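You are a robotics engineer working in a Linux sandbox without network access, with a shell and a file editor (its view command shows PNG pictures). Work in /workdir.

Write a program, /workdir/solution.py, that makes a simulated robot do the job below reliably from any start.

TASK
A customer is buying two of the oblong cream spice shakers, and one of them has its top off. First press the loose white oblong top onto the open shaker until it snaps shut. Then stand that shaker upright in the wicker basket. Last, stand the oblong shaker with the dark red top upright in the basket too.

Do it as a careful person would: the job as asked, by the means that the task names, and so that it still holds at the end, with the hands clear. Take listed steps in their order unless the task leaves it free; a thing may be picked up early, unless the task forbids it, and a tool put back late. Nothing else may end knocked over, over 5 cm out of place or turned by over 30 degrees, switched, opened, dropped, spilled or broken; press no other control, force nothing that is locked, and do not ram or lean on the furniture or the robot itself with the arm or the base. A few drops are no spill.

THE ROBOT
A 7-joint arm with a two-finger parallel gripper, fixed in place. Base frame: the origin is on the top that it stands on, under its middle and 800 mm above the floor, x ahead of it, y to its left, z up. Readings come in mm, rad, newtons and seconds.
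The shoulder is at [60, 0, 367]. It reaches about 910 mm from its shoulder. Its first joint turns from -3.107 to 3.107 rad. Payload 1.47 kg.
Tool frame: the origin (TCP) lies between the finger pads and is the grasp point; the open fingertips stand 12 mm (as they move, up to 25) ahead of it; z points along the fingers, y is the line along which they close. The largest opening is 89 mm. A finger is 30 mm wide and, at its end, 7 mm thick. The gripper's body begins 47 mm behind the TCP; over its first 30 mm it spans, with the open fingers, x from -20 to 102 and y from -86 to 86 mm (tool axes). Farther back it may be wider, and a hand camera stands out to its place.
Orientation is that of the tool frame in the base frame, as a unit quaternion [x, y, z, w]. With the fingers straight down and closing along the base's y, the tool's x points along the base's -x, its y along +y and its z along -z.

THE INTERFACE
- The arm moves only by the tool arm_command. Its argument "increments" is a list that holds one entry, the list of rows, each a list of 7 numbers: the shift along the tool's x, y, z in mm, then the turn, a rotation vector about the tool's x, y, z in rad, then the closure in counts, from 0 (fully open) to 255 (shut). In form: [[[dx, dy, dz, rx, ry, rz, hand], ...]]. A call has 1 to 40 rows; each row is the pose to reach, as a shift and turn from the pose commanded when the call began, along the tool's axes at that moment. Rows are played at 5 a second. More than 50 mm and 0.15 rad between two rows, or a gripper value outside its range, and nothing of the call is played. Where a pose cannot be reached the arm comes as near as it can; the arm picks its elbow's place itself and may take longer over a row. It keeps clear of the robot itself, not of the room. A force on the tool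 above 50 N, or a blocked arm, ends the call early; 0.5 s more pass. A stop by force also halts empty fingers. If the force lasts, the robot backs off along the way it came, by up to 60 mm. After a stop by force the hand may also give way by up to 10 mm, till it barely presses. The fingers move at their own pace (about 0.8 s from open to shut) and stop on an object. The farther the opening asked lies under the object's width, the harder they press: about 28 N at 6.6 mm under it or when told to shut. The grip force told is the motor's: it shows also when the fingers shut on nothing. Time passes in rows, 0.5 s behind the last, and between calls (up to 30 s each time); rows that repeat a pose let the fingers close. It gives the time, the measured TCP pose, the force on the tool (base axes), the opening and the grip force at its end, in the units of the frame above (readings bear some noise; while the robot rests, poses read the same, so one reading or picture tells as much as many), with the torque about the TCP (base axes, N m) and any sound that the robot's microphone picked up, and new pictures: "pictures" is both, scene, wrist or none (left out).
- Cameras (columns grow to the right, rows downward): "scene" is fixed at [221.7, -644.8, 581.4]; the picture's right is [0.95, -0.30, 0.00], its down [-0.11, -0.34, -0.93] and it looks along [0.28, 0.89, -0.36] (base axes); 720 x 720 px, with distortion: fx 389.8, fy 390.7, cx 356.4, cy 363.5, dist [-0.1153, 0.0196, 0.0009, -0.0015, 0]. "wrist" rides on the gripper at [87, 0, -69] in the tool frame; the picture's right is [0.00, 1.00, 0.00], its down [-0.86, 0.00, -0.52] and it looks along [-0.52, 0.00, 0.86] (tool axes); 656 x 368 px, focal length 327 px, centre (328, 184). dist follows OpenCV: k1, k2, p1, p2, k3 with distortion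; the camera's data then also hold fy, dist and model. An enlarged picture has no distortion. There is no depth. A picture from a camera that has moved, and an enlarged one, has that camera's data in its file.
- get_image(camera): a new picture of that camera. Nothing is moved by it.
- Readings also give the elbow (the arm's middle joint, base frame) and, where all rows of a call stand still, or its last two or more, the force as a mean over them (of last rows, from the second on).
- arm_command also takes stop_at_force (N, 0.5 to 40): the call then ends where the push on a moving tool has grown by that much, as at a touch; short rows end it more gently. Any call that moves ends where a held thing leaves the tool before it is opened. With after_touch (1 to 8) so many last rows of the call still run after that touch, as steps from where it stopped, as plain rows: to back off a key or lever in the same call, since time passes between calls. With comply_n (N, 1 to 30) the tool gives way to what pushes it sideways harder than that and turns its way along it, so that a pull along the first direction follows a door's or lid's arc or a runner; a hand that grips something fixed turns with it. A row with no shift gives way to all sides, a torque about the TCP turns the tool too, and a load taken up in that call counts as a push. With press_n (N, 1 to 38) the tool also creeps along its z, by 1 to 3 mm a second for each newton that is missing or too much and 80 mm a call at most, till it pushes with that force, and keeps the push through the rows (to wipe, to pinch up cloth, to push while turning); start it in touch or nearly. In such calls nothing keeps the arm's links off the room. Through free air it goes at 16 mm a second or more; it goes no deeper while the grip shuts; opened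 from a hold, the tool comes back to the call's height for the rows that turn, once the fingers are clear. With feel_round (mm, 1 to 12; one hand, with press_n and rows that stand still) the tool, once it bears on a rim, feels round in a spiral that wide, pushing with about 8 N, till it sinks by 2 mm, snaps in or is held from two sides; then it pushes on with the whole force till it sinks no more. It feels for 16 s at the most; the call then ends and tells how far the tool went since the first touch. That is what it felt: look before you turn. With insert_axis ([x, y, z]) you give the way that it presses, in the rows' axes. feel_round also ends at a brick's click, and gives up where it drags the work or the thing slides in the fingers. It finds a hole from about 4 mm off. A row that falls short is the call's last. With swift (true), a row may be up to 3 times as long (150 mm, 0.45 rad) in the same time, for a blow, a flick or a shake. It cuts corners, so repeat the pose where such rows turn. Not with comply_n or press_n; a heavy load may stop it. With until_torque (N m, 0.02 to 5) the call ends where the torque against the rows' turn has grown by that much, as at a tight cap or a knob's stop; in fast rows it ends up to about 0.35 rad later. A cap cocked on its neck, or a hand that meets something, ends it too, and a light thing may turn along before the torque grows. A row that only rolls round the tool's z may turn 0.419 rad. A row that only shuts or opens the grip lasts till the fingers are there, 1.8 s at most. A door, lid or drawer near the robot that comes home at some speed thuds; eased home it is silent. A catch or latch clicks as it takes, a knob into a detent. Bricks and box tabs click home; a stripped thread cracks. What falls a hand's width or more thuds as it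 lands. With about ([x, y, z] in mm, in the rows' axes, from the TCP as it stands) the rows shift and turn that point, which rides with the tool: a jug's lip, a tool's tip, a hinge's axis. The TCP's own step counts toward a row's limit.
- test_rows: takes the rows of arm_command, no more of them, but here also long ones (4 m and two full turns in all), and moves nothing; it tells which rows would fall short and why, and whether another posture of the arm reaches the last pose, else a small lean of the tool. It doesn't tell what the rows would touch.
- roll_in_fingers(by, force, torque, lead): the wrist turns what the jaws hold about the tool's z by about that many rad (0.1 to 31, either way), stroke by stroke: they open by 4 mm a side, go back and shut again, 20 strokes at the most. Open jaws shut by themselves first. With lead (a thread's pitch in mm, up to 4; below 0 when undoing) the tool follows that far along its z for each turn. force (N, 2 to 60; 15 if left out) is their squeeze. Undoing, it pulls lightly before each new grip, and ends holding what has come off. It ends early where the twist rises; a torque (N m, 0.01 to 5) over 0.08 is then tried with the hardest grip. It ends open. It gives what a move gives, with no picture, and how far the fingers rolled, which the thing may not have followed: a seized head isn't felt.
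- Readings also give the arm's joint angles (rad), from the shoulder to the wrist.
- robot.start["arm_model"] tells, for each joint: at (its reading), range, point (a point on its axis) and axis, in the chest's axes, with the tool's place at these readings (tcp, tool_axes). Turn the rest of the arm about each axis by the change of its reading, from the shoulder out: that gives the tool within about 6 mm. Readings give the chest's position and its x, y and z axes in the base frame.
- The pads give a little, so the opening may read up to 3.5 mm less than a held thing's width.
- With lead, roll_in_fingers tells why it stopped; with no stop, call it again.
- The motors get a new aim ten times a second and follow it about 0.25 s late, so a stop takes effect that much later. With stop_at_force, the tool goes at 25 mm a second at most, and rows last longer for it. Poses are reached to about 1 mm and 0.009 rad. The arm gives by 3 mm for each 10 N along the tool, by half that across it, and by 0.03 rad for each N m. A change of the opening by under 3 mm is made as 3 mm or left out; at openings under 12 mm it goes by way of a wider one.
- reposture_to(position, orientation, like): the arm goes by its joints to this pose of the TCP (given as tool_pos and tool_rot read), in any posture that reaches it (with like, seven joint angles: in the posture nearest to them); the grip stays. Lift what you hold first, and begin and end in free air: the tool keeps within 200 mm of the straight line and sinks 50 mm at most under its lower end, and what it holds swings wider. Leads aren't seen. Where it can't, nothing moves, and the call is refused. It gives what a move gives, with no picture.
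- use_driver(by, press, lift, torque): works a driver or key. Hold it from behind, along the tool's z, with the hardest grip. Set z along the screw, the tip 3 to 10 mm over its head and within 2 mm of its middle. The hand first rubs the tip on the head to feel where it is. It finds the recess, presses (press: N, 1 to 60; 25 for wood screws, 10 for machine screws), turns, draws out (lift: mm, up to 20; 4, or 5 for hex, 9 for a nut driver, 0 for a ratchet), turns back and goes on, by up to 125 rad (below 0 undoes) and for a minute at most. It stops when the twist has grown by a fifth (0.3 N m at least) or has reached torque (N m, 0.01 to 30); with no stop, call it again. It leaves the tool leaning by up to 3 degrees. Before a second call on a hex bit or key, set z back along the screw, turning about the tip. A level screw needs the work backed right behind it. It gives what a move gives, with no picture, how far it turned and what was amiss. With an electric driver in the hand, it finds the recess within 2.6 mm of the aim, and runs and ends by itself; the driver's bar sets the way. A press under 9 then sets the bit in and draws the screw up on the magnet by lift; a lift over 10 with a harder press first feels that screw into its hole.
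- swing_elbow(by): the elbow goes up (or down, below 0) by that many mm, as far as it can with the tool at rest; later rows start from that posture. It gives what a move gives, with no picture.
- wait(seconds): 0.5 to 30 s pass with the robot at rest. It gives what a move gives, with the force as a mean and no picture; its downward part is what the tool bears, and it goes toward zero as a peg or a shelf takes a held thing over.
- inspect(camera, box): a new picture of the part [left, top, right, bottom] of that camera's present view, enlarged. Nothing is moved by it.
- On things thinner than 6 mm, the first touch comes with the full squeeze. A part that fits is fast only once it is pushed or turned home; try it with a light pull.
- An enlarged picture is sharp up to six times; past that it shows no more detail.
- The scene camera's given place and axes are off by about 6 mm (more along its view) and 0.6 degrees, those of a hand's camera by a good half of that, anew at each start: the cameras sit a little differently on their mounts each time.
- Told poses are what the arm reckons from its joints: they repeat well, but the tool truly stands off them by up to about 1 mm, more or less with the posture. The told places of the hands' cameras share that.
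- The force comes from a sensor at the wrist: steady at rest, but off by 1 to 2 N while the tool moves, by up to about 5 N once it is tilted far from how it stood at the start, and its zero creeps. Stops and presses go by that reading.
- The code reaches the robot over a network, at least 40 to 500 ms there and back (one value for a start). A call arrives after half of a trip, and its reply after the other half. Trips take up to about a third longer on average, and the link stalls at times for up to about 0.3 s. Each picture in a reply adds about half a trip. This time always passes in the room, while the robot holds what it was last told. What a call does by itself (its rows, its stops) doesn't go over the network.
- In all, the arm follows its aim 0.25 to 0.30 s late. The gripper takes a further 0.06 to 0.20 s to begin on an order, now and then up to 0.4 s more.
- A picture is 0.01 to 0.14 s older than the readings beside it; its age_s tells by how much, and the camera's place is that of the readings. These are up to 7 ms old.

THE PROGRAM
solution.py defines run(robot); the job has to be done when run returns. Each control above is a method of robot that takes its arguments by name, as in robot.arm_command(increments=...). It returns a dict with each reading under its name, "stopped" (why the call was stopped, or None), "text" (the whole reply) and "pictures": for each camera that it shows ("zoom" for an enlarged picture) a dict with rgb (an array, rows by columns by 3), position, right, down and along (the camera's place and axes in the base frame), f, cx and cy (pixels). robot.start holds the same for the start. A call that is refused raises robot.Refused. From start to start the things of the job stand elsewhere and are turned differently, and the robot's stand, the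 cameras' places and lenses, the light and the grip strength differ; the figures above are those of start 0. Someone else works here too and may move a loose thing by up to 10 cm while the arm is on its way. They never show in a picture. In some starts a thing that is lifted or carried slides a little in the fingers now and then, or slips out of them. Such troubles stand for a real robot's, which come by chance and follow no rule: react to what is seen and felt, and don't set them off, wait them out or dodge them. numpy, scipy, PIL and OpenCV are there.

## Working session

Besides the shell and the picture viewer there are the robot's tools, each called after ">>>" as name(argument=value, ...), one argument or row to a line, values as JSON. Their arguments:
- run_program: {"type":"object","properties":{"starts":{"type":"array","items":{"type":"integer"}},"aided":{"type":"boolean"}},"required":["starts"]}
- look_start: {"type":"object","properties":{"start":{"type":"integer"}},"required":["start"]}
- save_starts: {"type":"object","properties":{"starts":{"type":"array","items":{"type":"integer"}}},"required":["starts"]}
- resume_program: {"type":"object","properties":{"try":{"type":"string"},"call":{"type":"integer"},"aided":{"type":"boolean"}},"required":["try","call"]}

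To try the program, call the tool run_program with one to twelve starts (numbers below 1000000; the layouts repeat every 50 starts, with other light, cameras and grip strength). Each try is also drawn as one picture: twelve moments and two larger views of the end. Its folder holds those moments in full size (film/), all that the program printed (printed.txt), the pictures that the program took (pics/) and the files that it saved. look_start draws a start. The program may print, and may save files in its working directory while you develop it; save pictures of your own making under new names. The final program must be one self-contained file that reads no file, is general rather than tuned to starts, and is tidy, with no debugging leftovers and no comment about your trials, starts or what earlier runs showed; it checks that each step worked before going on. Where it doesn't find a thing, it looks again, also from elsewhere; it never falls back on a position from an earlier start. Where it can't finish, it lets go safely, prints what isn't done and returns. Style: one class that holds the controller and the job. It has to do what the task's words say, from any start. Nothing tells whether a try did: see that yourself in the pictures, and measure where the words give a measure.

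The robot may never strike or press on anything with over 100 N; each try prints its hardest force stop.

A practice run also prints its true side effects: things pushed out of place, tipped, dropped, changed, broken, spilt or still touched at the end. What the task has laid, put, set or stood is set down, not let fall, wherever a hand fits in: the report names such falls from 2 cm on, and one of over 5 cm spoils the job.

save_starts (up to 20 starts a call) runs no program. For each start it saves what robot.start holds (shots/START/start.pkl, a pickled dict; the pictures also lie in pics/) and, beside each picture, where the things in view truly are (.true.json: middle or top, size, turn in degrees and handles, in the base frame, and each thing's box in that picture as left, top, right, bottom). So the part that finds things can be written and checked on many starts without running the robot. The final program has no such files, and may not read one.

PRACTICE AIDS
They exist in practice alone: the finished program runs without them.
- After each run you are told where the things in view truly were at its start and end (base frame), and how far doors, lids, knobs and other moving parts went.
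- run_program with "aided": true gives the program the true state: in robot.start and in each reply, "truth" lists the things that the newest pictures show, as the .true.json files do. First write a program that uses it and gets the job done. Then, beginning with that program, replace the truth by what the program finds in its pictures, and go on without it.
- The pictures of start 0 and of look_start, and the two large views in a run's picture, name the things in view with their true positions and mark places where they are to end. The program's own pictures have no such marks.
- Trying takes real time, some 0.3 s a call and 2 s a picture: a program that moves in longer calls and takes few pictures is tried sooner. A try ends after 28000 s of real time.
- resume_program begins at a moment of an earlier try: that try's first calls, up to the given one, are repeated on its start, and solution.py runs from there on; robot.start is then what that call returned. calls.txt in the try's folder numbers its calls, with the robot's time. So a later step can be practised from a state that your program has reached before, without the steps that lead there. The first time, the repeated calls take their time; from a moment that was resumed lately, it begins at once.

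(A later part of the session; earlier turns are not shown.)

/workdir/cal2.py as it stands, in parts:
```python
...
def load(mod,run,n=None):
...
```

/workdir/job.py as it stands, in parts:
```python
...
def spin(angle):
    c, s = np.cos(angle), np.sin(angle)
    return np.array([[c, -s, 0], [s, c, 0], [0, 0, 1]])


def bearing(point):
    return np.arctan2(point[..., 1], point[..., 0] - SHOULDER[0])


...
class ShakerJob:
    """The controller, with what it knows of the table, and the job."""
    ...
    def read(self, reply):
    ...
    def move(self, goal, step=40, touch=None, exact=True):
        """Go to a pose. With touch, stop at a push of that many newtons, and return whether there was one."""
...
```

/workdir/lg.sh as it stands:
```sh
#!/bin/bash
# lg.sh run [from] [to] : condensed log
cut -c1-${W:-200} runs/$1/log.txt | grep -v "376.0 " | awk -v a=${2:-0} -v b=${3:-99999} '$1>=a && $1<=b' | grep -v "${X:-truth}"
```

>>> run_program(
  starts=[228,230,237,238,239,280,256,272],
)

```text
start 228: the program ran to its end; ended at 339 s after 170 calls; force stops 0; side effects: none; picture: runs/036_start228/film.png
truly, at the start (base frame, mm): paprika-labeled shaker middle [772.0, -80.0, 30.0], turned 108.0 degrees; wicker basket middle [534.0, -51.0, 41.0], turned -162.0 degrees; pepper-labeled shaker middle [270.0, 20.0, 30.0], turned -90.0 degrees; pepper-labeled shaker flap middle [270.0, -4.0, 65.0], turned to -0.0 degrees (shut 0.0, open 120.0); pepper-labeled shaker top middle [270.0, 20.0, 59.0], turned -90.0 degrees
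truly, at the end (base frame, mm): paprika-labeled shaker middle [572.0, -39.0, 37.0], turned 106.0 degrees; wicker basket middle [534.0, -51.0, 41.0], turned -162.0 degrees; pepper-labeled shaker middle [492.0, -64.0, 37.0], turned 107.0 degrees; pepper-labeled shaker flap middle [485.0, -41.0, 72.0], turned to -0.0 degrees (shut 0.0, open 120.0); pepper-labeled shaker top middle [492.0, -64.0, 66.0], turned 107.0 degrees; paprika-labeled shaker flap middle [567.0, -21.0, 72.0], turned to -0.0 degrees (shut 0.0, open 120.0); paprika-labeled shaker top middle [572.0, -39.0, 66.0], turned 107.0 degrees; coin middle [455.0, 160.0, 1.0], turned -20.0 degrees; coin middle [500.0, 160.0, 1.0], turned -90.0 degrees; scale power switch middle [598.0, 164.0, 22.0], slid to 0.0 (shut 0.0, open 8.0); sponge middle [360.0, 180.0, 16.0]; rubber stamp middle [460.0, 270.0, 39.0], turned 0.0 degrees; kitchen scale tare button middle [720.0, 164.0, 19.0], slid to -0.0 (shut 0.0, open 2.0); kitchen scale middle [665.0, 250.0, 9.0], turned 0.0 degrees; marker cap middle [449.0, 339.0, 10.0], turned 8.0 degrees
truly, parts that move: pepper-labeled shaker flap turns from 0 (shut) to 120 (open) degrees: -0 at the start, -0 to -0 on the way, -0 at the end; scale power switch slides from 0 (shut) to 8 (open) mm: 0 at the start, 0 to 0 on the way, 0 at the end; spray bottle trigger turns from 0 (shut) to 20 (open) degrees: -0 at the start, -0 to -0 on the way, -0 at the end; paprika-labeled shaker flap turns from 0 (shut) to 120 (open) degrees: -0 at the start, -0 to -0 on the way, -0 at the end; salt-labeled shaker flap turns from 0 (shut) to 120 (open) degrees: -0 at the start, -0 to -0 on the way, -0 at the end; kitchen scale tare button slides from 0 (shut) to 2 (open) mm: -0 at the start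, -0 to -0 on the way, -0 at the end; cash box key turns from 0 (shut) to 90 (open) degrees: 0 at the start, 0 to 0 on the way, 0 at the end; dial turns from 0 (shut) to 355 (open) degrees: 0 at the start, 0 to 0 on the way, 0 at the end
Done.
calls 170 time 338.8

start 230: the program ran to its end; ended at 298 s after 174 calls; force stops 0; side effects: none; picture: runs/036_start230/film.png
truly, at the start (base frame, mm): paprika-labeled shaker middle [747.0, 482.0, 30.0], turned 98.0 degrees; wicker basket middle [469.0, 209.0, 41.0], turned 136.0 degrees; pepper-labeled shaker middle [247.0, 64.0, 30.0], turned -45.0 degrees; spray bottle trigger middle [19.0, 353.0, 225.0], turned to -0.0 degrees (shut 0.0, open 20.0); spray bottle middle [49.0, 332.0, 135.0], turned -35.0 degrees; cash box lid middle [129.0, 691.0, 76.0], turned to -0.0 degrees (shut 0.0, open 105.0); cash box key middle [193.0, 627.0, 37.0], turned to 0.0 degrees (shut 0.0, open 90.0); marker pen middle [107.0, 447.0, 9.0], turned 53.0 degrees; marker cap middle [148.0, 416.0, 10.0], turned 53.0 degrees; rubber stamp middle [205.0, 375.0, 39.0], turned 45.0 degrees; cash box middle [127.0, 693.0, 27.0], turned 45.0 degrees; paper bag middle [-156.0, 438.0, 98.0]; kitchen scale middle [364.0, 506.0, 9.0], turned 45.0 degrees; scale power switch middle [377.0, 398.0, 22.0], slid to 0.0 (shut 0.0, open 8.0); sponge middle [198.0, 240.0, 16.0]; coin middle [311.0, 325.0, 1.0], turned -45.0 degrees
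truly, at the end (base frame, mm): paprika-labeled shaker middle [500.0, 179.0, 37.0], turned 47.0 degrees; wicker basket middle [469.0, 209.0, 41.0], turned 136.0 degrees; pepper-labeled shaker middle [439.0, 237.0, 37.0], turned 47.0 degrees; pepper-labeled shaker top middle [439.0, 237.0, 66.0], turned 47.0 degrees; pepper-labeled shaker flap middle [455.0, 255.0, 72.0], turned to -0.0 degrees (shut 0.0, open 120.0); paprika-labeled shaker flap middle [512.0, 193.0, 72.0], turned to -0.0 degrees (shut 0.0, open 120.0); paprika-labeled shaker top middle [500.0, 179.0, 66.0], turned 48.0 degrees; coin middle [311.0, 325.0, 1.0], turned -45.0 degrees; scale power switch middle [377.0, 398.0, 22.0], slid to 0.0 (shut 0.0, open 8.0); coin middle [279.0, 294.0, 1.0], turned 25.0 degrees; sponge middle [198.0, 240.0, 16.0]; kitchen scale tare button middle [464.0, 484.0, 19.0], slid to -0.0 (shut 0.0, open 2.0); rubber stamp middle [205.0, 375.0, 39.0], turned 45.0 degrees; kitchen scale middle [364.0, 506.0, 9.0], turned 45.0 degrees; marker cap middle [148.0, 416.0, 10.0], turned 53.0 degrees; spray bottle middle [49.0, 332.0, 135.0], turned -35.0 degrees
truly, parts that move: spray bottle trigger turns from 0 (shut) to 20 (open) degrees: -0 at the start, -0 to -0 on the way, -0 at the end; cash box lid turns from 0 (shut) to 105 (open) degrees: -0 at the start, -0 to -0 on the way, -0 at the end; cash box key turns from 0 (shut) to 90 (open) degrees: 0 at the start, 0 to 0 on the way, 0 at the end; scale power switch slides from 0 (shut) to 8 (open) mm: 0 at the start, 0 to 0 on the way, 0 at the end; pepper-labeled shaker flap turns from 0 (shut) to 120 (open) degrees: -0 at the start, -0 to -0 on the way, -0 at the end; paprika-labeled shaker flap turns from 0 (shut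) to 120 (open) degrees: -0 at the start, -0 to -0 on the way, -0 at the end; salt-labeled shaker flap turns from 0 (shut) to 120 (open) degrees: -0 at the start, -0 to -0 on the way, -0 at the end; kitchen scale tare button slides from 0 (shut) to 2 (open) mm: -0 at the start, -0 to -0 on the way, -0 at the end
Done.
calls 174 time 298.4

start 237: the program ran to its end; ended at 225 s after 138 calls; force stops 0; side effects: none; picture: runs/036_start237/film.png
truly, at the start (base frame, mm): paprika-labeled shaker middle [686.0, 0.0, 30.0], turned -172.0 degrees; wicker basket middle [476.0, -28.0, 41.0], turned 168.0 degrees; pepper-labeled shaker middle [270.0, 20.0, 30.0], turned -90.0 degrees; pepper-labeled shaker flap middle [270.0, -4.0, 65.0], turned to -0.0 degrees (shut 0.0, open 120.0); pepper-labeled shaker top middle [270.0, 20.0, 59.0], turned -90.0 degrees
truly, at the end (base frame, mm): paprika-labeled shaker middle [515.0, -37.0, 37.0], turned -102.0 degrees; wicker basket middle [476.0, -28.0, 41.0], turned 168.0 degrees; pepper-labeled shaker middle [433.0, -19.0, 37.0], turned -102.0 degrees; pepper-labeled shaker flap middle [428.0, -42.0, 72.0], turned to -0.0 degrees (shut 0.0, open 120.0); pepper-labeled shaker top middle [433.0, -19.0, 66.0], turned -102.0 degrees; paprika-labeled shaker flap middle [519.0, -19.0, 72.0], turned to -0.0 degrees (shut 0.0, open 120.0); paprika-labeled shaker top middle [515.0, -37.0, 66.0], turned 78.0 degrees; coin middle [455.0, 160.0, 1.0], turned -20.0 degrees; coin middle [500.0, 160.0, 1.0], turned -90.0 degrees; sponge middle [360.0, 180.0, 16.0]; scale power switch middle [598.0, 164.0, 22.0], slid to 0.0 (shut 0.0, open 8.0); rubber stamp middle [460.0, 270.0, 39.0], turned 0.0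 degrees; kitchen scale tare button middle [720.0, 164.0, 19.0], slid to -0.0 (shut 0.0, open 2.0); kitchen scale middle [665.0, 250.0, 9.0], turned 0.0 degrees; spray bottle middle [320.0, 350.0, 135.0], turned -80.0 degrees; marker cap middle [449.0, 339.0, 10.0], turned 8.0 degrees
truly, parts that move: pepper-labeled shaker flap turns from 0 (shut) to 120 (open) degrees: -0 at the start, -0 to -0 on the way, -0 at the end; scale power switch slides from 0 (shut) to 8 (open) mm: 0 at the start, 0 to 0 on the way, 0 at the end; spray bottle trigger turns from 0 (shut) to 20 (open) degrees: -0 at the start, -0 to -0 on the way, -0 at the end; paprika-labeled shaker flap turns from 0 (shut) to 120 (open) degrees: -0 at the start, -0 to -0 on the way, -0 at the end; salt-labeled shaker flap turns from 0 (shut) to 120 (open) degrees: -0 at the start, -0 to -0 on the way, -0 at the end; kitchen scale tare button slides from 0 (shut) to 2 (open) mm: -0 at the start, -0 to -0 on the way, -0 at the end; cash box key turns from 0 (shut) to 90 (open) degrees: 0 at the start, 0 to 0 on the way, 0 at the end; dial turns from 0 (shut) to 355 (open) degrees: 0 at the start, 0 to 0 on the way, 0 at the end
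Done.
calls 138 time 225.4

start 238: the program ran to its end; ended at 232 s after 148 calls; force stops 0; side effects: none; picture: runs/036_start238/film.png
truly, at the start (base frame, mm): paprika-labeled shaker middle [711.0, -85.0, 30.0], turned -111.0 degrees; wicker basket middle [501.0, -26.0, 41.0], turned -18.0 degrees; pepper-labeled shaker middle [270.0, 20.0, 30.0], turned -90.0 degrees; spray bottle middle [320.0, 350.0, 135.0], turned -80.0 degrees; rubber stamp middle [460.0, 270.0, 39.0], turned 0.0 degrees; scale power switch middle [598.0, 164.0, 22.0], slid to 0.0 (shut 0.0, open 8.0); coin middle [500.0, 160.0, 1.0], turned -90.0 degrees; coin middle [455.0, 160.0, 1.0], turned -20.0 degrees; sponge middle [360.0, 180.0, 16.0]; marker cap middle [449.0, 339.0, 10.0], turned 8.0 degrees; kitchen scale middle [665.0, 250.0, 9.0], turned 0.0 degrees; marker pen middle [442.0, 390.0, 9.0], turned 8.0 degrees; pepper-labeled shaker top middle [270.0, 20.0, 59.0], turned -90.0 degrees; kitchen scale tare button middle [720.0, 164.0, 19.0], slid to -0.0 (shut 0.0, open 2.0)
truly, at the end (base frame, mm): paprika-labeled shaker middle [539.0, -42.0, 37.0], turned -109.0 degrees; wicker basket middle [501.0, -26.0, 41.0], turned -18.0 degrees; pepper-labeled shaker middle [459.0, -13.0, 37.0], turned -110.0 degrees; pepper-labeled shaker flap middle [451.0, -35.0, 72.0], turned to -0.0 degrees (shut 0.0, open 120.0); pepper-labeled shaker top middle [459.0, -13.0, 66.0], turned -110.0 degrees; paprika-labeled shaker flap middle [533.0, -60.0, 72.0], turned to -0.0 degrees (shut 0.0, open 120.0); paprika-labeled shaker top middle [539.0, -42.0, 66.0], turned -110.0 degrees; coin middle [455.0, 160.0, 1.0], turned -20.0 degrees; coin middle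 [500.0, 160.0, 1.0], turned -90.0 degrees; scale power switch middle [598.0, 164.0, 22.0], slid to 0.0 (shut 0.0, open 8.0); sponge middle [360.0, 180.0, 16.0]; rubber stamp middle [460.0, 270.0, 39.0], turned 0.0 degrees; kitchen scale middle [665.0, 250.0, 9.0], turned 0.0 degrees; marker cap middle [449.0, 339.0, 10.0], turned 8.0 degrees; spray bottle middle [320.0, 350.0, 135.0], turned -80.0 degrees
truly, parts that move: scale power switch slides from 0 (shut) to 8 (open) mm: 0 at the start, 0 to 0 on the way, 0 at the end; kitchen scale tare button slides from 0 (shut) to 2 (open) mm: -0 at the start, -0 to -0 on the way, -0 at the end; pepper-labeled shaker flap turns from 0 (shut) to 120 (open) degrees: -0 at the start, -0 to -0 on the way, -0 at the end; paprika-labeled shaker flap turns from 0 (shut) to 120 (open) degrees: -0 at the start, -0 to -0 on the way, -0 at the end; salt-labeled shaker flap turns from 0 (shut) to 120 (open) degrees: -0 at the start, -0 to -0 on the way, -0 at the end; cash box key turns from 0 (shut) to 90 (open) degrees: 0 at the start, 0 to 0 on the way, 0 at the end; dial turns from 0 (shut) to 355 (open) degrees: 0 at the start, 0 to 0 on the way, 0 at the end; cash box lid turns from 0 (shut) to 105 (open) degrees: -0 at the start, -0 to -0 on the way, -0 at the end
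Done.
calls 148 time 232.3

start 239: the program ran to its end; ended at 247 s after 156 calls; force stops 0; side effects: none; picture: runs/036_start239/film.png
truly, at the start (base frame, mm): paprika-labeled shaker middle [659.0, -35.0, 30.0], turned 173.0 degrees; wicker basket middle [447.0, -34.0, 41.0], turned 2.0 degrees; pepper-labeled shaker middle [270.0, 20.0, 30.0], turned -90.0 degrees; pepper-labeled shaker flap middle [270.0, -4.0, 65.0], turned to -0.0 degrees (shut 0.0, open 120.0); pepper-labeled shaker top middle [270.0, 20.0, 59.0], turned -90.0 degrees
truly, at the end (base frame, mm): paprika-labeled shaker middle [485.0, -30.0, 37.0], turned 96.0 degrees; wicker basket middle [447.0, -34.0, 41.0], turned 2.0 degrees; pepper-labeled shaker middle [402.0, -38.0, 37.0], turned -84.0 degrees; pepper-labeled shaker flap middle [405.0, -62.0, 72.0], turned to -0.0 degrees (shut 0.0, open 120.0); pepper-labeled shaker top middle [402.0, -38.0, 66.0], turned -84.0 degrees; paprika-labeled shaker flap middle [484.0, -11.0, 72.0], turned to -0.0 degrees (shut 0.0, open 120.0); paprika-labeled shaker top middle [485.0, -30.0, 66.0], turned 96.0 degrees; coin middle [455.0, 160.0, 1.0], turned -20.0 degrees; coin middle [500.0, 160.0, 1.0], turned -90.0 degrees; sponge middle [360.0, 180.0, 16.0]; rubber stamp middle [460.0, 270.0, 39.0], turned 0.0 degrees; kitchen scale middle [665.0, 250.0, 9.0], turned 0.0 degrees; spray bottle middle [320.0, 350.0, 135.0], turned -80.0 degrees; marker cap middle [449.0, 339.0, 10.0], turned 8.0 degrees; spray bottle trigger middle [314.0, 386.0, 225.0], turned to -0.0 degrees (shut 0.0, open 20.0)
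truly, parts that move: pepper-labeled shaker flap turns from 0 (shut) to 120 (open) degrees: -0 at the start, -0 to -0 on the way, -0 at the end; scale power switch slides from 0 (shut) to 8 (open) mm: 0 at the start, 0 to 0 on the way, 0 at the end; spray bottle trigger turns from 0 (shut) to 20 (open) degrees: -0 at the start, -0 to -0 on the way, -0 at the end; paprika-labeled shaker flap turns from 0 (shut) to 120 (open) degrees: -0 at the start, -0 to -0 on the way, -0 at the end; salt-labeled shaker flap turns from 0 (shut) to 120 (open) degrees: -0 at the start, -0 to -0 on the way, -0 at the end; kitchen scale tare button slides from 0 (shut) to 2 (open) mm: -0 at the start, -0 to -0 on the way, -0 at the end; cash box key turns from 0 (shut) to 90 (open) degrees: 0 at the start, 0 to 0 on the way, 0 at the end; dial turns from 0 (shut) to 355 (open) degrees: 0 at the start, 0 to 0 on the way, 0 at the end
Done.
calls 156 time 247.1

start 280: the program ran to its end; ended at 360 s after 179 calls; force stops 0; side effects: none; picture: runs/036_start280/film.png
truly, at the start (base frame, mm): paprika-labeled shaker middle [747.0, 482.0, 30.0], turned 98.0 degrees; wicker basket middle [470.0, 209.0, 41.0], turned 136.0 degrees; pepper-labeled shaker middle [247.0, 64.0, 30.0], turned -45.0 degrees; pepper-labeled shaker flap middle [264.0, 47.0, 65.0], turned to -0.0 degrees (shut 0.0, open 120.0); pepper-labeled shaker top middle [247.0, 64.0, 59.0], turned -45.0 degrees; sponge middle [198.0, 240.0, 16.0]; coin middle [279.0, 293.0, 1.0], turned 25.0 degrees
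truly, at the end (base frame, mm): paprika-labeled shaker middle [499.0, 178.0, 37.0], turned 46.0 degrees; wicker basket middle [470.0, 209.0, 41.0], turned 136.0 degrees; pepper-labeled shaker middle [439.0, 237.0, 37.0], turned 46.0 degrees; pepper-labeled shaker top middle [439.0, 237.0, 66.0], turned 46.0 degrees; pepper-labeled shaker flap middle [455.0, 254.0, 72.0], turned to -0.0 degrees (shut 0.0, open 120.0); paprika-labeled shaker flap middle [512.0, 192.0, 72.0], turned to -0.0 degrees (shut 0.0, open 120.0); paprika-labeled shaker top middle [499.0, 178.0, 66.0], turned 47.0 degrees; coin middle [311.0, 325.0, 1.0], turned -45.0 degrees; scale power switch middle [378.0, 397.0, 22.0], slid to 0.0 (shut 0.0, open 8.0); coin middle [279.0, 293.0, 1.0], turned 25.0 degrees; sponge middle [198.0, 240.0, 16.0]; rubber stamp middle [205.0, 375.0, 39.0], turned 45.0 degrees; kitchen scale middle [364.0, 506.0, 9.0], turned 45.0 degrees; marker cap middle [148.0, 416.0, 10.0], turned 53.0 degrees
truly, parts that move: pepper-labeled shaker flap turns from 0 (shut) to 120 (open) degrees: -0 at the start, -0 to -0 on the way, -0 at the end; paprika-labeled shaker flap turns from 0 (shut) to 120 (open) degrees: -0 at the start, -0 to -0 on the way, -0 at the end; salt-labeled shaker flap turns from 0 (shut) to 120 (open) degrees: -0 at the start, -0 to -0 on the way, -0 at the end; kitchen scale tare button slides from 0 (shut) to 2 (open) mm: -0 at the start, -0 to -0 on the way, -0 at the end; scale power switch slides from 0 (shut) to 8 (open) mm: 0 at the start, 0 to 0 on the way, 0 at the end; dial turns from 0 (shut) to 355 (open) degrees: 0 at the start, 0 to 0 on the way, 0 at the end
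Done.
calls 179 time 360.1

start 256: the program ran to its end; ended at 289 s after 175 calls; force stops 0; side effects: none; picture: runs/036_start256/film.png
truly, at the start (base frame, mm): paprika-labeled shaker middle [798.0, 131.0, 30.0], turned -60.0 degrees; wicker basket middle [476.0, -31.0, 41.0], turned 179.0 degrees; pepper-labeled shaker middle [270.0, 20.0, 30.0], turned -90.0 degrees; pepper-labeled shaker flap middle [270.0, -4.0, 65.0], turned to -0.0 degrees (shut 0.0, open 120.0); pepper-labeled shaker top middle [270.0, 20.0, 59.0], turned -90.0 degrees
truly, at the end (base frame, mm): paprika-labeled shaker middle [515.0, -32.0, 37.0], turned -91.0 degrees; wicker basket middle [476.0, -31.0, 41.0], turned 179.0 degrees; pepper-labeled shaker middle [431.0, -30.0, 37.0], turned 89.0 degrees; pepper-labeled shaker flap middle [432.0, -6.0, 72.0], turned to -0.0 degrees (shut 0.0, open 120.0); pepper-labeled shaker top middle [431.0, -30.0, 66.0], turned 89.0 degrees; paprika-labeled shaker flap middle [515.0, -14.0, 72.0], turned to -0.0 degrees (shut 0.0, open 120.0); paprika-labeled shaker top middle [515.0, -32.0, 66.0], turned 88.0 degrees; coin middle [455.0, 160.0, 1.0], turned -20.0 degrees; coin middle [500.0, 160.0, 1.0], turned -90.0 degrees; sponge middle [360.0, 180.0, 16.0]; rubber stamp middle [460.0, 270.0, 39.0], turned 0.0 degrees; kitchen scale middle [665.0, 250.0, 9.0], turned 0.0 degrees; marker cap middle [449.0, 339.0, 10.0], turned 8.0 degrees; spray bottle middle [320.0, 350.0, 135.0], turned -80.0 degrees; spray bottle trigger middle [314.0, 386.0, 225.0], turned to -0.0 degrees (shut 0.0, open 20.0)
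truly, parts that move: pepper-labeled shaker flap turns from 0 (shut) to 120 (open) degrees: -0 at the start, -0 to -0 on the way, -0 at the end; scale power switch slides from 0 (shut) to 8 (open) mm: 0 at the start, 0 to 0 on the way, 0 at the end; spray bottle trigger turns from 0 (shut) to 20 (open) degrees: -0 at the start, -0 to -0 on the way, -0 at the end; paprika-labeled shaker flap turns from 0 (shut) to 120 (open) degrees: -0 at the start, -0 to -0 on the way, -0 at the end; salt-labeled shaker flap turns from 0 (shut) to 120 (open) degrees: -0 at the start, -0 to -0 on the way, -0 at the end; kitchen scale tare button slides from 0 (shut) to 2 (open) mm: -0 at the start, -0 to -0 on the way, -0 at the end; cash box key turns from 0 (shut) to 90 (open) degrees: 0 at the start, 0 to 0 on the way, 0 at the end; dial turns from 0 (shut) to 355 (open) degrees: 0 at the start, 0 to 0 on the way, 0 at the end
Done.
calls 175 time 289.3

start 272: the program ran to its end; ended at 465 s after 254 calls; force stops 0; side effects: none; picture: runs/036_start272/film.png
truly, at the start (base frame, mm): paprika-labeled shaker middle [860.0, -107.0, 30.0], turned 26.0 degrees; wicker basket middle [580.0, -36.0, 41.0], turned -109.0 degrees; pepper-labeled shaker middle [270.0, 20.0, 30.0], turned -90.0 degrees; pepper-labeled shaker top middle [270.0, 20.0, 59.0], turned -90.0 degrees; pepper-labeled shaker flap middle [270.0, -4.0, 65.0], turned to -0.0 degrees (shut 0.0, open 120.0); coin middle [455.0, 160.0, 1.0], turned -20.0 degrees; spray bottle trigger middle [314.0, 386.0, 225.0], turned to -0.0 degrees (shut 0.0, open 20.0); coin middle [500.0, 160.0, 1.0], turned -90.0 degrees; sponge middle [360.0, 180.0, 16.0]; scale power switch middle [598.0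, 164.0, 22.0], slid to 0.0 (shut 0.0, open 8.0); rubber stamp middle [460.0, 270.0, 39.0], turned 0.0 degrees; spray bottle middle [320.0, 350.0, 135.0], turned -80.0 degrees; marker cap middle [449.0, 339.0, 10.0], turned 8.0 degrees; kitchen scale tare button middle [720.0, 164.0, 19.0], slid to -0.0 (shut 0.0, open 2.0); kitchen scale middle [665.0, 250.0, 9.0], turned 0.0 degrees
truly, at the end (base frame, mm): paprika-labeled shaker middle [592.0, 4.0, 37.0], turned -16.0 degrees; wicker basket middle [580.0, -36.0, 41.0], turned -109.0 degrees; pepper-labeled shaker middle [566.0, -77.0, 37.0], turned 162.0 degrees; pepper-labeled shaker flap middle [544.0, -70.0, 72.0], turned to -0.0 degrees (shut 0.0, open 120.0); pepper-labeled shaker top middle [566.0, -77.0, 66.0], turned 162.0 degrees; paprika-labeled shaker flap middle [574.0, 9.0, 72.0], turned to -0.0 degrees (shut 0.0, open 120.0); paprika-labeled shaker top middle [592.0, 4.0, 66.0], turned 163.0 degrees; scale power switch middle [598.0, 164.0, 22.0], slid to 0.0 (shut 0.0, open 8.0); coin middle [500.0, 160.0, 1.0], turned -90.0 degrees; coin middle [455.0, 160.0, 1.0], turned -20.0 degrees; sponge middle [360.0, 180.0, 16.0]; kitchen scale tare button middle [720.0, 164.0, 19.0], slid to -0.0 (shut 0.0, open 2.0); rubber stamp middle [460.0, 270.0, 39.0], turned 0.0 degrees; kitchen scale middle [665.0, 250.0, 9.0], turned 0.0 degrees
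truly, parts that move: pepper-labeled shaker flap turns from 0 (shut) to 120 (open) degrees: -0 at the start, -0 to -0 on the way, -0 at the end; spray bottle trigger turns from 0 (shut) to 20 (open) degrees: -0 at the start, -0 to -0 on the way, -0 at the end; scale power switch slides from 0 (shut) to 8 (open) mm: 0 at the start, 0 to 0 on the way, 0 at the end; kitchen scale tare button slides from 0 (shut) to 2 (open) mm: -0 at the start, -0 to -0 on the way, -0 at the end; paprika-labeled shaker flap turns from 0 (shut) to 120 (open) degrees: -0 at the start, -0 to -0 on the way, -0 at the end; salt-labeled shaker flap turns from 0 (shut) to 120 (open) degrees: -0 at the start, -0 to -0 on the way, -0 at the end; cash box key turns from 0 (shut) to 90 (open) degrees: 0 at the start, 0 to 0 on the way, 0 at the end; dial turns from 0 (shut) to 355 (open) degrees: 0 at the start, 0 to 0 on the way, 0 at the end
Trouble: the open shaker is not where it was
Trouble: the arm was stopped: stopped in row 1: the arm was blocked (forearm on something outside); the commanded pose is now the measured one
Trouble: the arm fell short of its goal
Done.
calls 254 time 464.8
```

```bash
cd /workdir && cp job.py job_v7.py; python3 sm.py 036 30; grep -n "blocked\|fell short" runs/036_start272/log.txt | cut -c1-80; W=250 ./lg.sh 036_start272 20 100 | grep -v "fit \|choose_site {" | head -90
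```

```text
036_start228 >open >top th-0.14 th0.08 aim(q.99,.46) s-0.2 p-0.1 snap30 | lowq [(0.46, 'top', '82'), (0.82, 'basket', '142'), (0.83, 'basket', '113')]
036_start230 >open >top th0.11 th0.35 aim(q.99,.98) s-0.5 p+0.2 snap30 UNW | lowq [(0.68, 'basket', '128'), (0.73, 'basket', '159'), (0.83, 'basket', '137')]
036_start237 >top th0.08 th0.05 aim(q.97,.99) s+0.5 p+0.2 snap22 | lowq [(0.69, 'basket', '134'), (0.73, 'basket', '96'), (0.75, 'basket', '105')]
036_start238 >top th0.24 th0.51 aim(q.99,.99) s+0.2 p+0.3 snap22 | lowq [(0.78, 'basket', '114'), (0.79, 'basket', '105'), (0.8, 'basket', '120')]
036_start239 >top th0.18 th0.21 aim(q.99,.98) s+0.2 p-0.1 snap22 | lowq [(0.73, 'basket', '143'), (0.74, 'basket', '125'), (0.75, 'basket', '119')]
036_start256 >open >top th0.34 th0.30 aim(q.99,.68) s+0.1 p-0.3 snap22 UNW | lowq [(0.68, 'top', '82'), (0.75, 'basket', '129'), (0.75, 'basket', '138')]
036_start272 >open !29:the open shaker is not where i >open STOP68 !68:the arm was stopped: stopped i STOP68 STOP68 STOP68 STOP68 !70:the arm fell short of its goal STOP73 UNW >open >top th0.68 UNW th0.30 aim(q.99,.68) s+0.5 p+0.5 snap22 UNW | lowq [(0.17, 'open', '29'), (0.68, 'top', '165'), (0.69, 'basket', '209')]
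036_start280 >open >top th0.21 th0.26 aim(q1.00,.96) s+0.3 p+0.2 snap22 UNW | lowq [(0.56, 'basket', '164'), (0.63, 'basket', '135'), (0.8, 'basket', '150')]
64:  68  130.3         *   tcp [764.5, 74.3, 88.4] F [-0.2, 0.1, 0.0] w 38.4 sto
65:  68  130.3       !! travel RuntimeError('the arm was stopped: stopped in row
66:  68  130.3     !! put_down RuntimeError('the arm was stopped: stopped in row
67:  68  130.3   !! bring_near RuntimeError('the arm was stopped: stopped in row
68:  68  130.3 !! close_shaker RuntimeError('the arm was stopped: stopped in row
74:  70  144.1     !! travel RuntimeError('the arm fell short of its goal')
75:  70  144.1   !! put_down RuntimeError('the arm fell short of its goal')
76:  70  144.1 !! let_go RuntimeError('the arm fell short of its goal')
83:  73  158.8     *  {'stop_at_force': 3} tcp [762.7, 72.8, 81.4] F [-0.1, 0.0,
  21   32.5  things {'basket': '[582.0 -39.5 0.00 1.19]', 'red': '[270.0 19.8 0.00 1.57]', 'open': '[860.6 -106.1 0.00 0.46]', 'top': '[840.3 20.8 0.00 1.57]'} {shift=[0.50 0.90 -3.40], turn=[0.00 -0.01 0.00], zoom=1.00, known=True}
  21   32.5 close_shaker
  21   32.5   locate top
  21   32.5     travel [801.7 19.7 160.9 0.03 0.55]
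  24   44.1   locate open
  24   44.1     travel [822.3 -101.0 160.9 -0.13 0.55]
  26   46.7   shaker_may_stay
  26   46.7    = shaker_may_stay False 
  26   46.7   bring_near open
  26   46.7     pick open
  26   46.7       travel [821.9 -50.4 111.1 -0.97 0.87]
  28   50.3        q [0.61 1.42 -0.96 1.16 0.15 0.53 1.32]
  29   51.2     !! pick RuntimeError('the open shaker is not where it was')
  29   51.2   !! bring_near RuntimeError('the open shaker is not where it was')
  29   51.2 !! close_shaker RuntimeError('the open shaker is not where it was')
  29   51.2 let_go
  30   52.7 survey
  49   82.8  things {'basket': '[581.7 -40.2 0.00 1.19]', 'red': '[269.7 19.4 0.00 1.57]', 'open': '[907.1 -74.0 0.00 0.43]', 'top': '[840.3 20.1 0.00 1.57]'} {shift=[0.40 0.70 -3.30], turn=[0.00 -0.01 0.00], zoom=1.00, known=True}
  49   82.8 close_shaker
  49   82.8   locate top
  49   82.8     travel [801.7 19.1 160.9 0.03 0.55]
  52   95.7   locate open
  52   95.7     travel [868.6 -70.6 160.9 -0.09 0.55]
  54   98.2   shaker_may_stay
  54   98.2    = shaker_may_stay False 
  54   98.2   bring_near open
  54   98.2     pick open
  54   98.2       travel [843.8 -82.8 110.3 0.13 0.87]
  61  108.5       *  {'stop_at_force': 6} tcp [899.8, -75.7, 61.3] F [0.3, 0.1, 0.3] w 62.7 
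  65  113.4      = pick {kind=open, pose=[900.7 -75.2 62.1 0.13 0.87], lean=0.87, width=39.20, yaw=0, opening=63.20, offset=[-42.6 0.38 45.3], square=False, cost=2.06} 
  65  113.4     put_down {place=[764.1 64.0 0.00], pose=[759.2 69.5 61.8 5.50 0.87], cost=3.94, enclosed=False}
  65  113.4       travel [759.2 69.5 75.8 5.50 0.87]
  68  130.3         *   tcp [764.5, 74.3, 88.4] F [-0.2, 0.1, 0.0] w 38.4 stopped in row 1: the arm was blocked (forearm on something outside); the commanded pose i
  68  130.3       !! travel RuntimeError('the arm was stopped: stopped in row 1: the arm was blocked (forearm on something outside); the commanded pose is now the measured one')
  68  130.3     !! put_down RuntimeError('the arm was stopped: stopped in row 1: the arm was blocked (forearm on something outside); the commanded pose is now the measured one')
  68  130.3   !! bring_near RuntimeError('the arm was stopped: stopped in row 1: the arm was blocked (forearm on something outside); the commanded pose is now the measured one')
  68  130.3 !! close_shaker RuntimeError('the arm was stopped: stopped in row 1: the arm was blocked (forearm on something outside); the commanded pose is now the measured one')
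  68  130.3 let_go
  68  130.3   put_down {place=[764.1 64.0 0.00], pose=[759.2 69.5 61.8 5.50 0.87], cost=3.94, enclosed=False}
  68  130.3     travel [759.2 69.5 75.8 5.50 0.87]
  70  144.1     !! travel RuntimeError('the arm fell short of its goal')
  70  144.1   !! put_down RuntimeError('the arm fell short of its goal')
  70  144.1 !! let_go RuntimeError('the arm fell short of its goal')
  70  144.1 let_go
  70  144.1   put_down {place=[764.1 64.0 0.00], pose=[759.2 69.5 61.8 5.50 0.87], cost=3.94, enclosed=False}
  70  144.1     travel [759.2 69.5 75.8 5.50 0.87]
  72  157.8      q [1.09 1.64 -1.20 1.47 0.92 0.46 0.89]
  73  158.8     *  {'stop_at_force': 3} tcp [762.7, 72.8, 81.4] F [-0.1, 0.0, 0.2] w 38.4 stopped in row 3: the arm was blocked (forearm on something outside); the commanded pose i
  78  165.5 survey
  78  165.5     unwind 0.12
  80  170.2       * reposture_to  tcp [437.2, 46.0, 400.1] F [0.2, 0.3, 0.2] w 88.8 
  99  199.7  things {'basket': '[582.6 -40.6 0.00 1.17]', 'red': '[270.1 19.6 0.00 1.57]', 'open': '[781.1 59.1 0.00 2.11]', 'top': '[840.5 20.1 0.00 1.57]'} {shift=[0.20 0.90 -3.20], turn=[0.00 -0.01 0.00], zoom=1.00, known=True}
  99  199.7 close_shaker
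  99  199.7   locate top
  99  199.7     travel [801.9 19.1 160.9 0.03 0.55]
```

View /workdir/runs/036_start272/film.png

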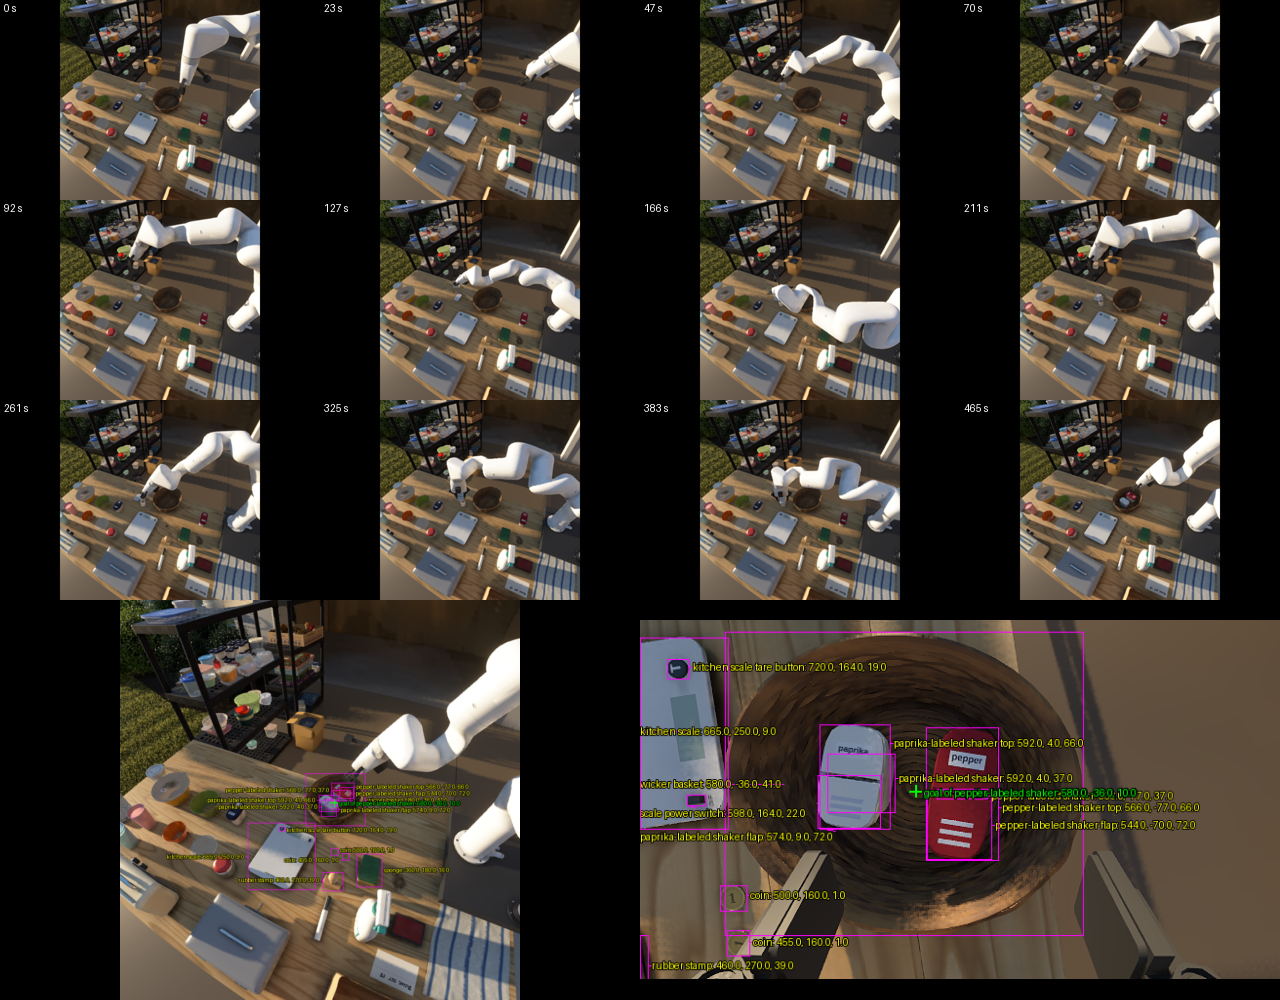

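```bash
cd /workdir && cat > elb.py <<'E'
import pickle,glob,sys,numpy as np, job as S
from scipy.spatial.transform import Rotation as R
def fk(q):
    A=R.from_euler('ZYZ',q[:3]).as_matrix(); e=S.SHOULDER+A@[52.5,0,293]
    B=A@R.from_euler('Y',-q[3]).as_matrix()
    k=e+B@[77.5,0,0]; w=k+B@[0,0,-342.5]
    return e,k,w
if __name__=='__main__':
  print(fk([0.812,0.017,-0.593,3.114]),fk([1.09,1.64,-1.2,1.47]))
  for run in sorted(sum((glob.glob('runs/%s_*'%a) for a in sys.argv[1:]),[])):
    o=[]
    for f in sorted(glob.glob(run+'/v*.pkl')):
        d=pickle.load(open(f,'rb'))
        e,k,w=fk(d['q']); n=S.spin(S.bearing(d['p']-247*d['R'][:,2]))[:,1]
        o.append(((e-S.SHOULDER)@n,e[2],k[2],int(f[-7:-4])))
    o=np.array(o); i=np.abs(o[:,0]).argmax(); print(run[5:],'max aside',o[i].round(),'n>100:',(abs(o[:,0])>100).sum(),'of',len(o),'min z',o[:,1:3].min(0).round())
E
python3 elb.py 033 036; cat job.py > solution.py && cat >> solution.py <<'E'


def run(robot):
    j = ShakerJob(robot); j.closure = 255 * (1 - 27.2 / 89)
    def show(tag, r=None):
        print(tag, r['time'], j.pose.round(2).tolist(), np.round(j.joints, 2), r['elbow'], r['stopped'], [l for l in r['text'].splitlines() if ':' not in l[:18] and 'allow' not in l])
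    show('start', robot.start)
    for by in (50, 300, 300):
        try:
            show('swing', j.read(robot.swing_elbow(by=by)))
        except robot.Refused as e:
            print('refused', e)
    j.move([759.2, 69.5, 75.8, 5.50, 0.87], 25); show('down', j.robot.wait(seconds=0.5))
E
```

```text
(array([114.6687235 ,  15.01561169, 659.2175766 ]), array([ 39.07998783,  -1.78202244, 662.44751887]), array([  52.30724355,    4.49341827, 1004.63446858])) (array([237.95994848, 235.36318292, 327.76125811]), array([279.88935989, 300.02953838, 319.61037288]), array([541.63491473, 115.08862316, 198.81148051]))
033_start207 max aside [-53. 634. 593. 148.] n>100: 0 of 35 min z [390. 371.]
033_start215 max aside [-114.  628.  611.  149.] n>100: 1 of 35 min z [401. 382.]
033_start218 max aside [-155.  617.  630.  192.] n>100: 4 of 47 min z [360. 354.]
033_start228 max aside [-94. 649. 684. 174.] n>100: 0 of 36 min z [402. 377.]
033_start229 max aside [-151.  618.  625.  168.] n>100: 2 of 35 min z [403. 379.]
033_start230 max aside [235. 478. 428. 529.] n>100: 39 of 243 min z [425. 409.]
033_start231 max aside [-72. 453. 458. 103.] n>100: 0 of 32 min z [402. 378.]
033_start232 max aside [-156.  614.  619.  156.] n>100: 1 of 36 min z [405. 382.]
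033_start233 max aside [131. 607. 670.  99.] n>100: 3 of 32 min z [402. 377.]
033_start234 max aside [-163.  588.  564.  151.] n>100: 5 of 35 min z [404. 380.]
033_start235 max aside [ 64. 446. 461.  29.] n>100: 0 of 47 min z [402. 379.]
033_start236 max aside [-39. 640. 601. 142.] n>100: 0 of 35 min z [402. 377.]
036_start228 max aside [ 74. 612. 686. 127.] n>100: 0 of 35 min z [405. 383.]
036_start230 max aside [-106.  625.  687.  159.] n>100: 1 of 38 min z [353. 331.]
036_start237 max aside [ 56. 647. 631. 114.] n>100: 0 of 32 min z [404. 380.]
036_start238 max aside [148. 624. 643. 120.] n>100: 2 of 32 min z [405. 383.]
036_start239 max aside [ 92. 647. 634. 131.] n>100: 0 of 32 min z [405. 382.]
036_start256 max aside [-140.  624.  631.  138.] n>100: 1 of 35 min z [405. 383.]
036_start272 max aside [109. 589. 659. 209.] n>100: 1 of 60 min z [382. 361.]
036_start280 max aside [-243.  499.  529.  164.] n>100: 3 of 38 min z [352. 331.]
```

>>> resume_program(
  try="runs/036_start272",
  call=67,
)

```text
start 272: the program ran to its end; ended at 135 s after 5 calls; force stops 0; side effects: shaker is still touched; picture: runs/037_start272/film.png
truly, at the start (base frame, mm): paprika-labeled shaker middle [860.0, -107.0, 30.0], turned 26.0 degrees; wicker basket middle [580.0, -36.0, 41.0], turned -109.0 degrees; pepper-labeled shaker middle [270.0, 20.0, 30.0], turned -90.0 degrees; pepper-labeled shaker top middle [270.0, 20.0, 59.0], turned -90.0 degrees; pepper-labeled shaker flap middle [270.0, -4.0, 65.0], turned to -0.0 degrees (shut 0.0, open 120.0); coin middle [455.0, 160.0, 1.0], turned -20.0 degrees; spray bottle trigger middle [314.0, 386.0, 225.0], turned to -0.0 degrees (shut 0.0, open 20.0); coin middle [500.0, 160.0, 1.0], turned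 -90.0 degrees; sponge middle [360.0, 180.0, 16.0]; scale power switch middle [598.0, 164.0, 22.0], slid to 0.0 (shut 0.0, open 8.0); rubber stamp middle [460.0, 270.0, 39.0], turned 0.0 degrees; spray bottle middle [320.0, 350.0, 135.0], turned -80.0 degrees; marker cap middle [449.0, 339.0, 10.0], turned 8.0 degrees; kitchen scale tare button middle [720.0, 164.0, 19.0], slid to -0.0 (shut 0.0, open 2.0); kitchen scale middle [665.0, 250.0, 9.0], turned 0.0 degrees
truly, at the end (base frame, mm): paprika-labeled shaker middle [765.0, 62.0, 44.0], turned -39.0 degrees; wicker basket middle [580.0, -36.0, 41.0], turned -109.0 degrees; pepper-labeled shaker middle [270.0, 20.0, 30.0], turned -90.0 degrees; paprika-labeled shaker top middle [840.0, 20.0, 8.0], turned -90.0 degrees; kitchen scale tare button middle [720.0, 164.0, 19.0], slid to -0.0 (shut 0.0, open 2.0); paprika-labeled shaker flap middle [840.0, 1.0, 14.0], turned to -0.0 degrees (shut 0.0, open 120.0); salt-labeled shaker flap middle [916.0, 170.0, 65.0], turned to -0.0 degrees (shut 0.0, open 120.0); salt-labeled shaker top middle [915.0, 190.0, 59.0], turned -86.0 degrees; salt-labeled shaker middle [915.0, 190.0, 30.0], turned -86.0 degrees; kitchen scale middle [665.0, 250.0, 9.0], turned 0.0 degrees; coin middle [500.0, 160.0, 1.0], turned -90.0 degrees; coin middle [455.0, 160.0, 1.0], turned -20.0 degrees; dial middle [820.0, 390.0, 48.0], turned to 0.0 degrees (shut 0.0, open 355.0); kitchen timer middle [820.0, 390.0, 17.0], turned 0.0 degrees; serving bowl middle [1065.0, 210.0, 30.0], turned -90.0 degrees; custard bowl lid middle [960.0, 356.0, 6.0], turned 0.0 degrees
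truly, parts that move: pepper-labeled shaker flap turns from 0 (shut) to 120 (open) degrees: -0 at the start, -0 to -0 on the way, -0 at the end; spray bottle trigger turns from 0 (shut) to 20 (open) degrees: -0 at the start, -0 to -0 on the way, -0 at the end; scale power switch slides from 0 (shut) to 8 (open) mm: 0 at the start, 0 to 0 on the way, 0 at the end; kitchen scale tare button slides from 0 (shut) to 2 (open) mm: -0 at the start, -0 to -0 on the way, -0 at the end; paprika-labeled shaker flap turns from 0 (shut) to 120 (open) degrees: -0 at the start, -0 to -0 on the way, -0 at the end; salt-labeled shaker flap turns from 0 (shut) to 120 (open) degrees: -0 at the start, -0 to -0 on the way, -0 at the end; cash box key turns from 0 (shut) to 90 (open) degrees: 0 at the start, 0 to 0 on the way, 0 at the end; dial turns from 0 (shut) to 355 (open) degrees: 0 at the start, 0 to 0 on the way, 0 at the end
start 129.2 [758.8, 68.2, 91.3, -0.78, 0.87] [ 1.1   1.63 -1.23  1.48  0.93  0.48  0.87] [236.0, 236.7, 332.0] None []
swing 130.4 [758.9, 68.9, 91.0, -0.78, 0.88] [ 1.02  1.44 -1.05  1.53  0.49  0.34  1.11] [252.1, 226.9, 379.0] None []
swing 132.7 [759.2, 68.4, 91.4, -0.78, 0.88] [ 0.42  0.99 -0.24  1.46 -1.2   0.61  2.1 ] [315.0, 99.0, 485.0] None ['out of reach, approached as far as the arm can: row 1']
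swing 133.5 [758.5, 69.0, 91.0, -0.78, 0.87] [ 0.42  0.99 -0.24  1.46 -1.19  0.61  2.1 ] [314.0, 99.9, 485.9] None ['out of reach, approached as far as the arm can: row 1']
down 135.4 [759.3, 69.5, 75.9, -0.78, 0.87] [ 0.42  1.03 -0.24  1.44 -1.2   0.6   2.12] [318.0, 101.0, 475.1] None []
```

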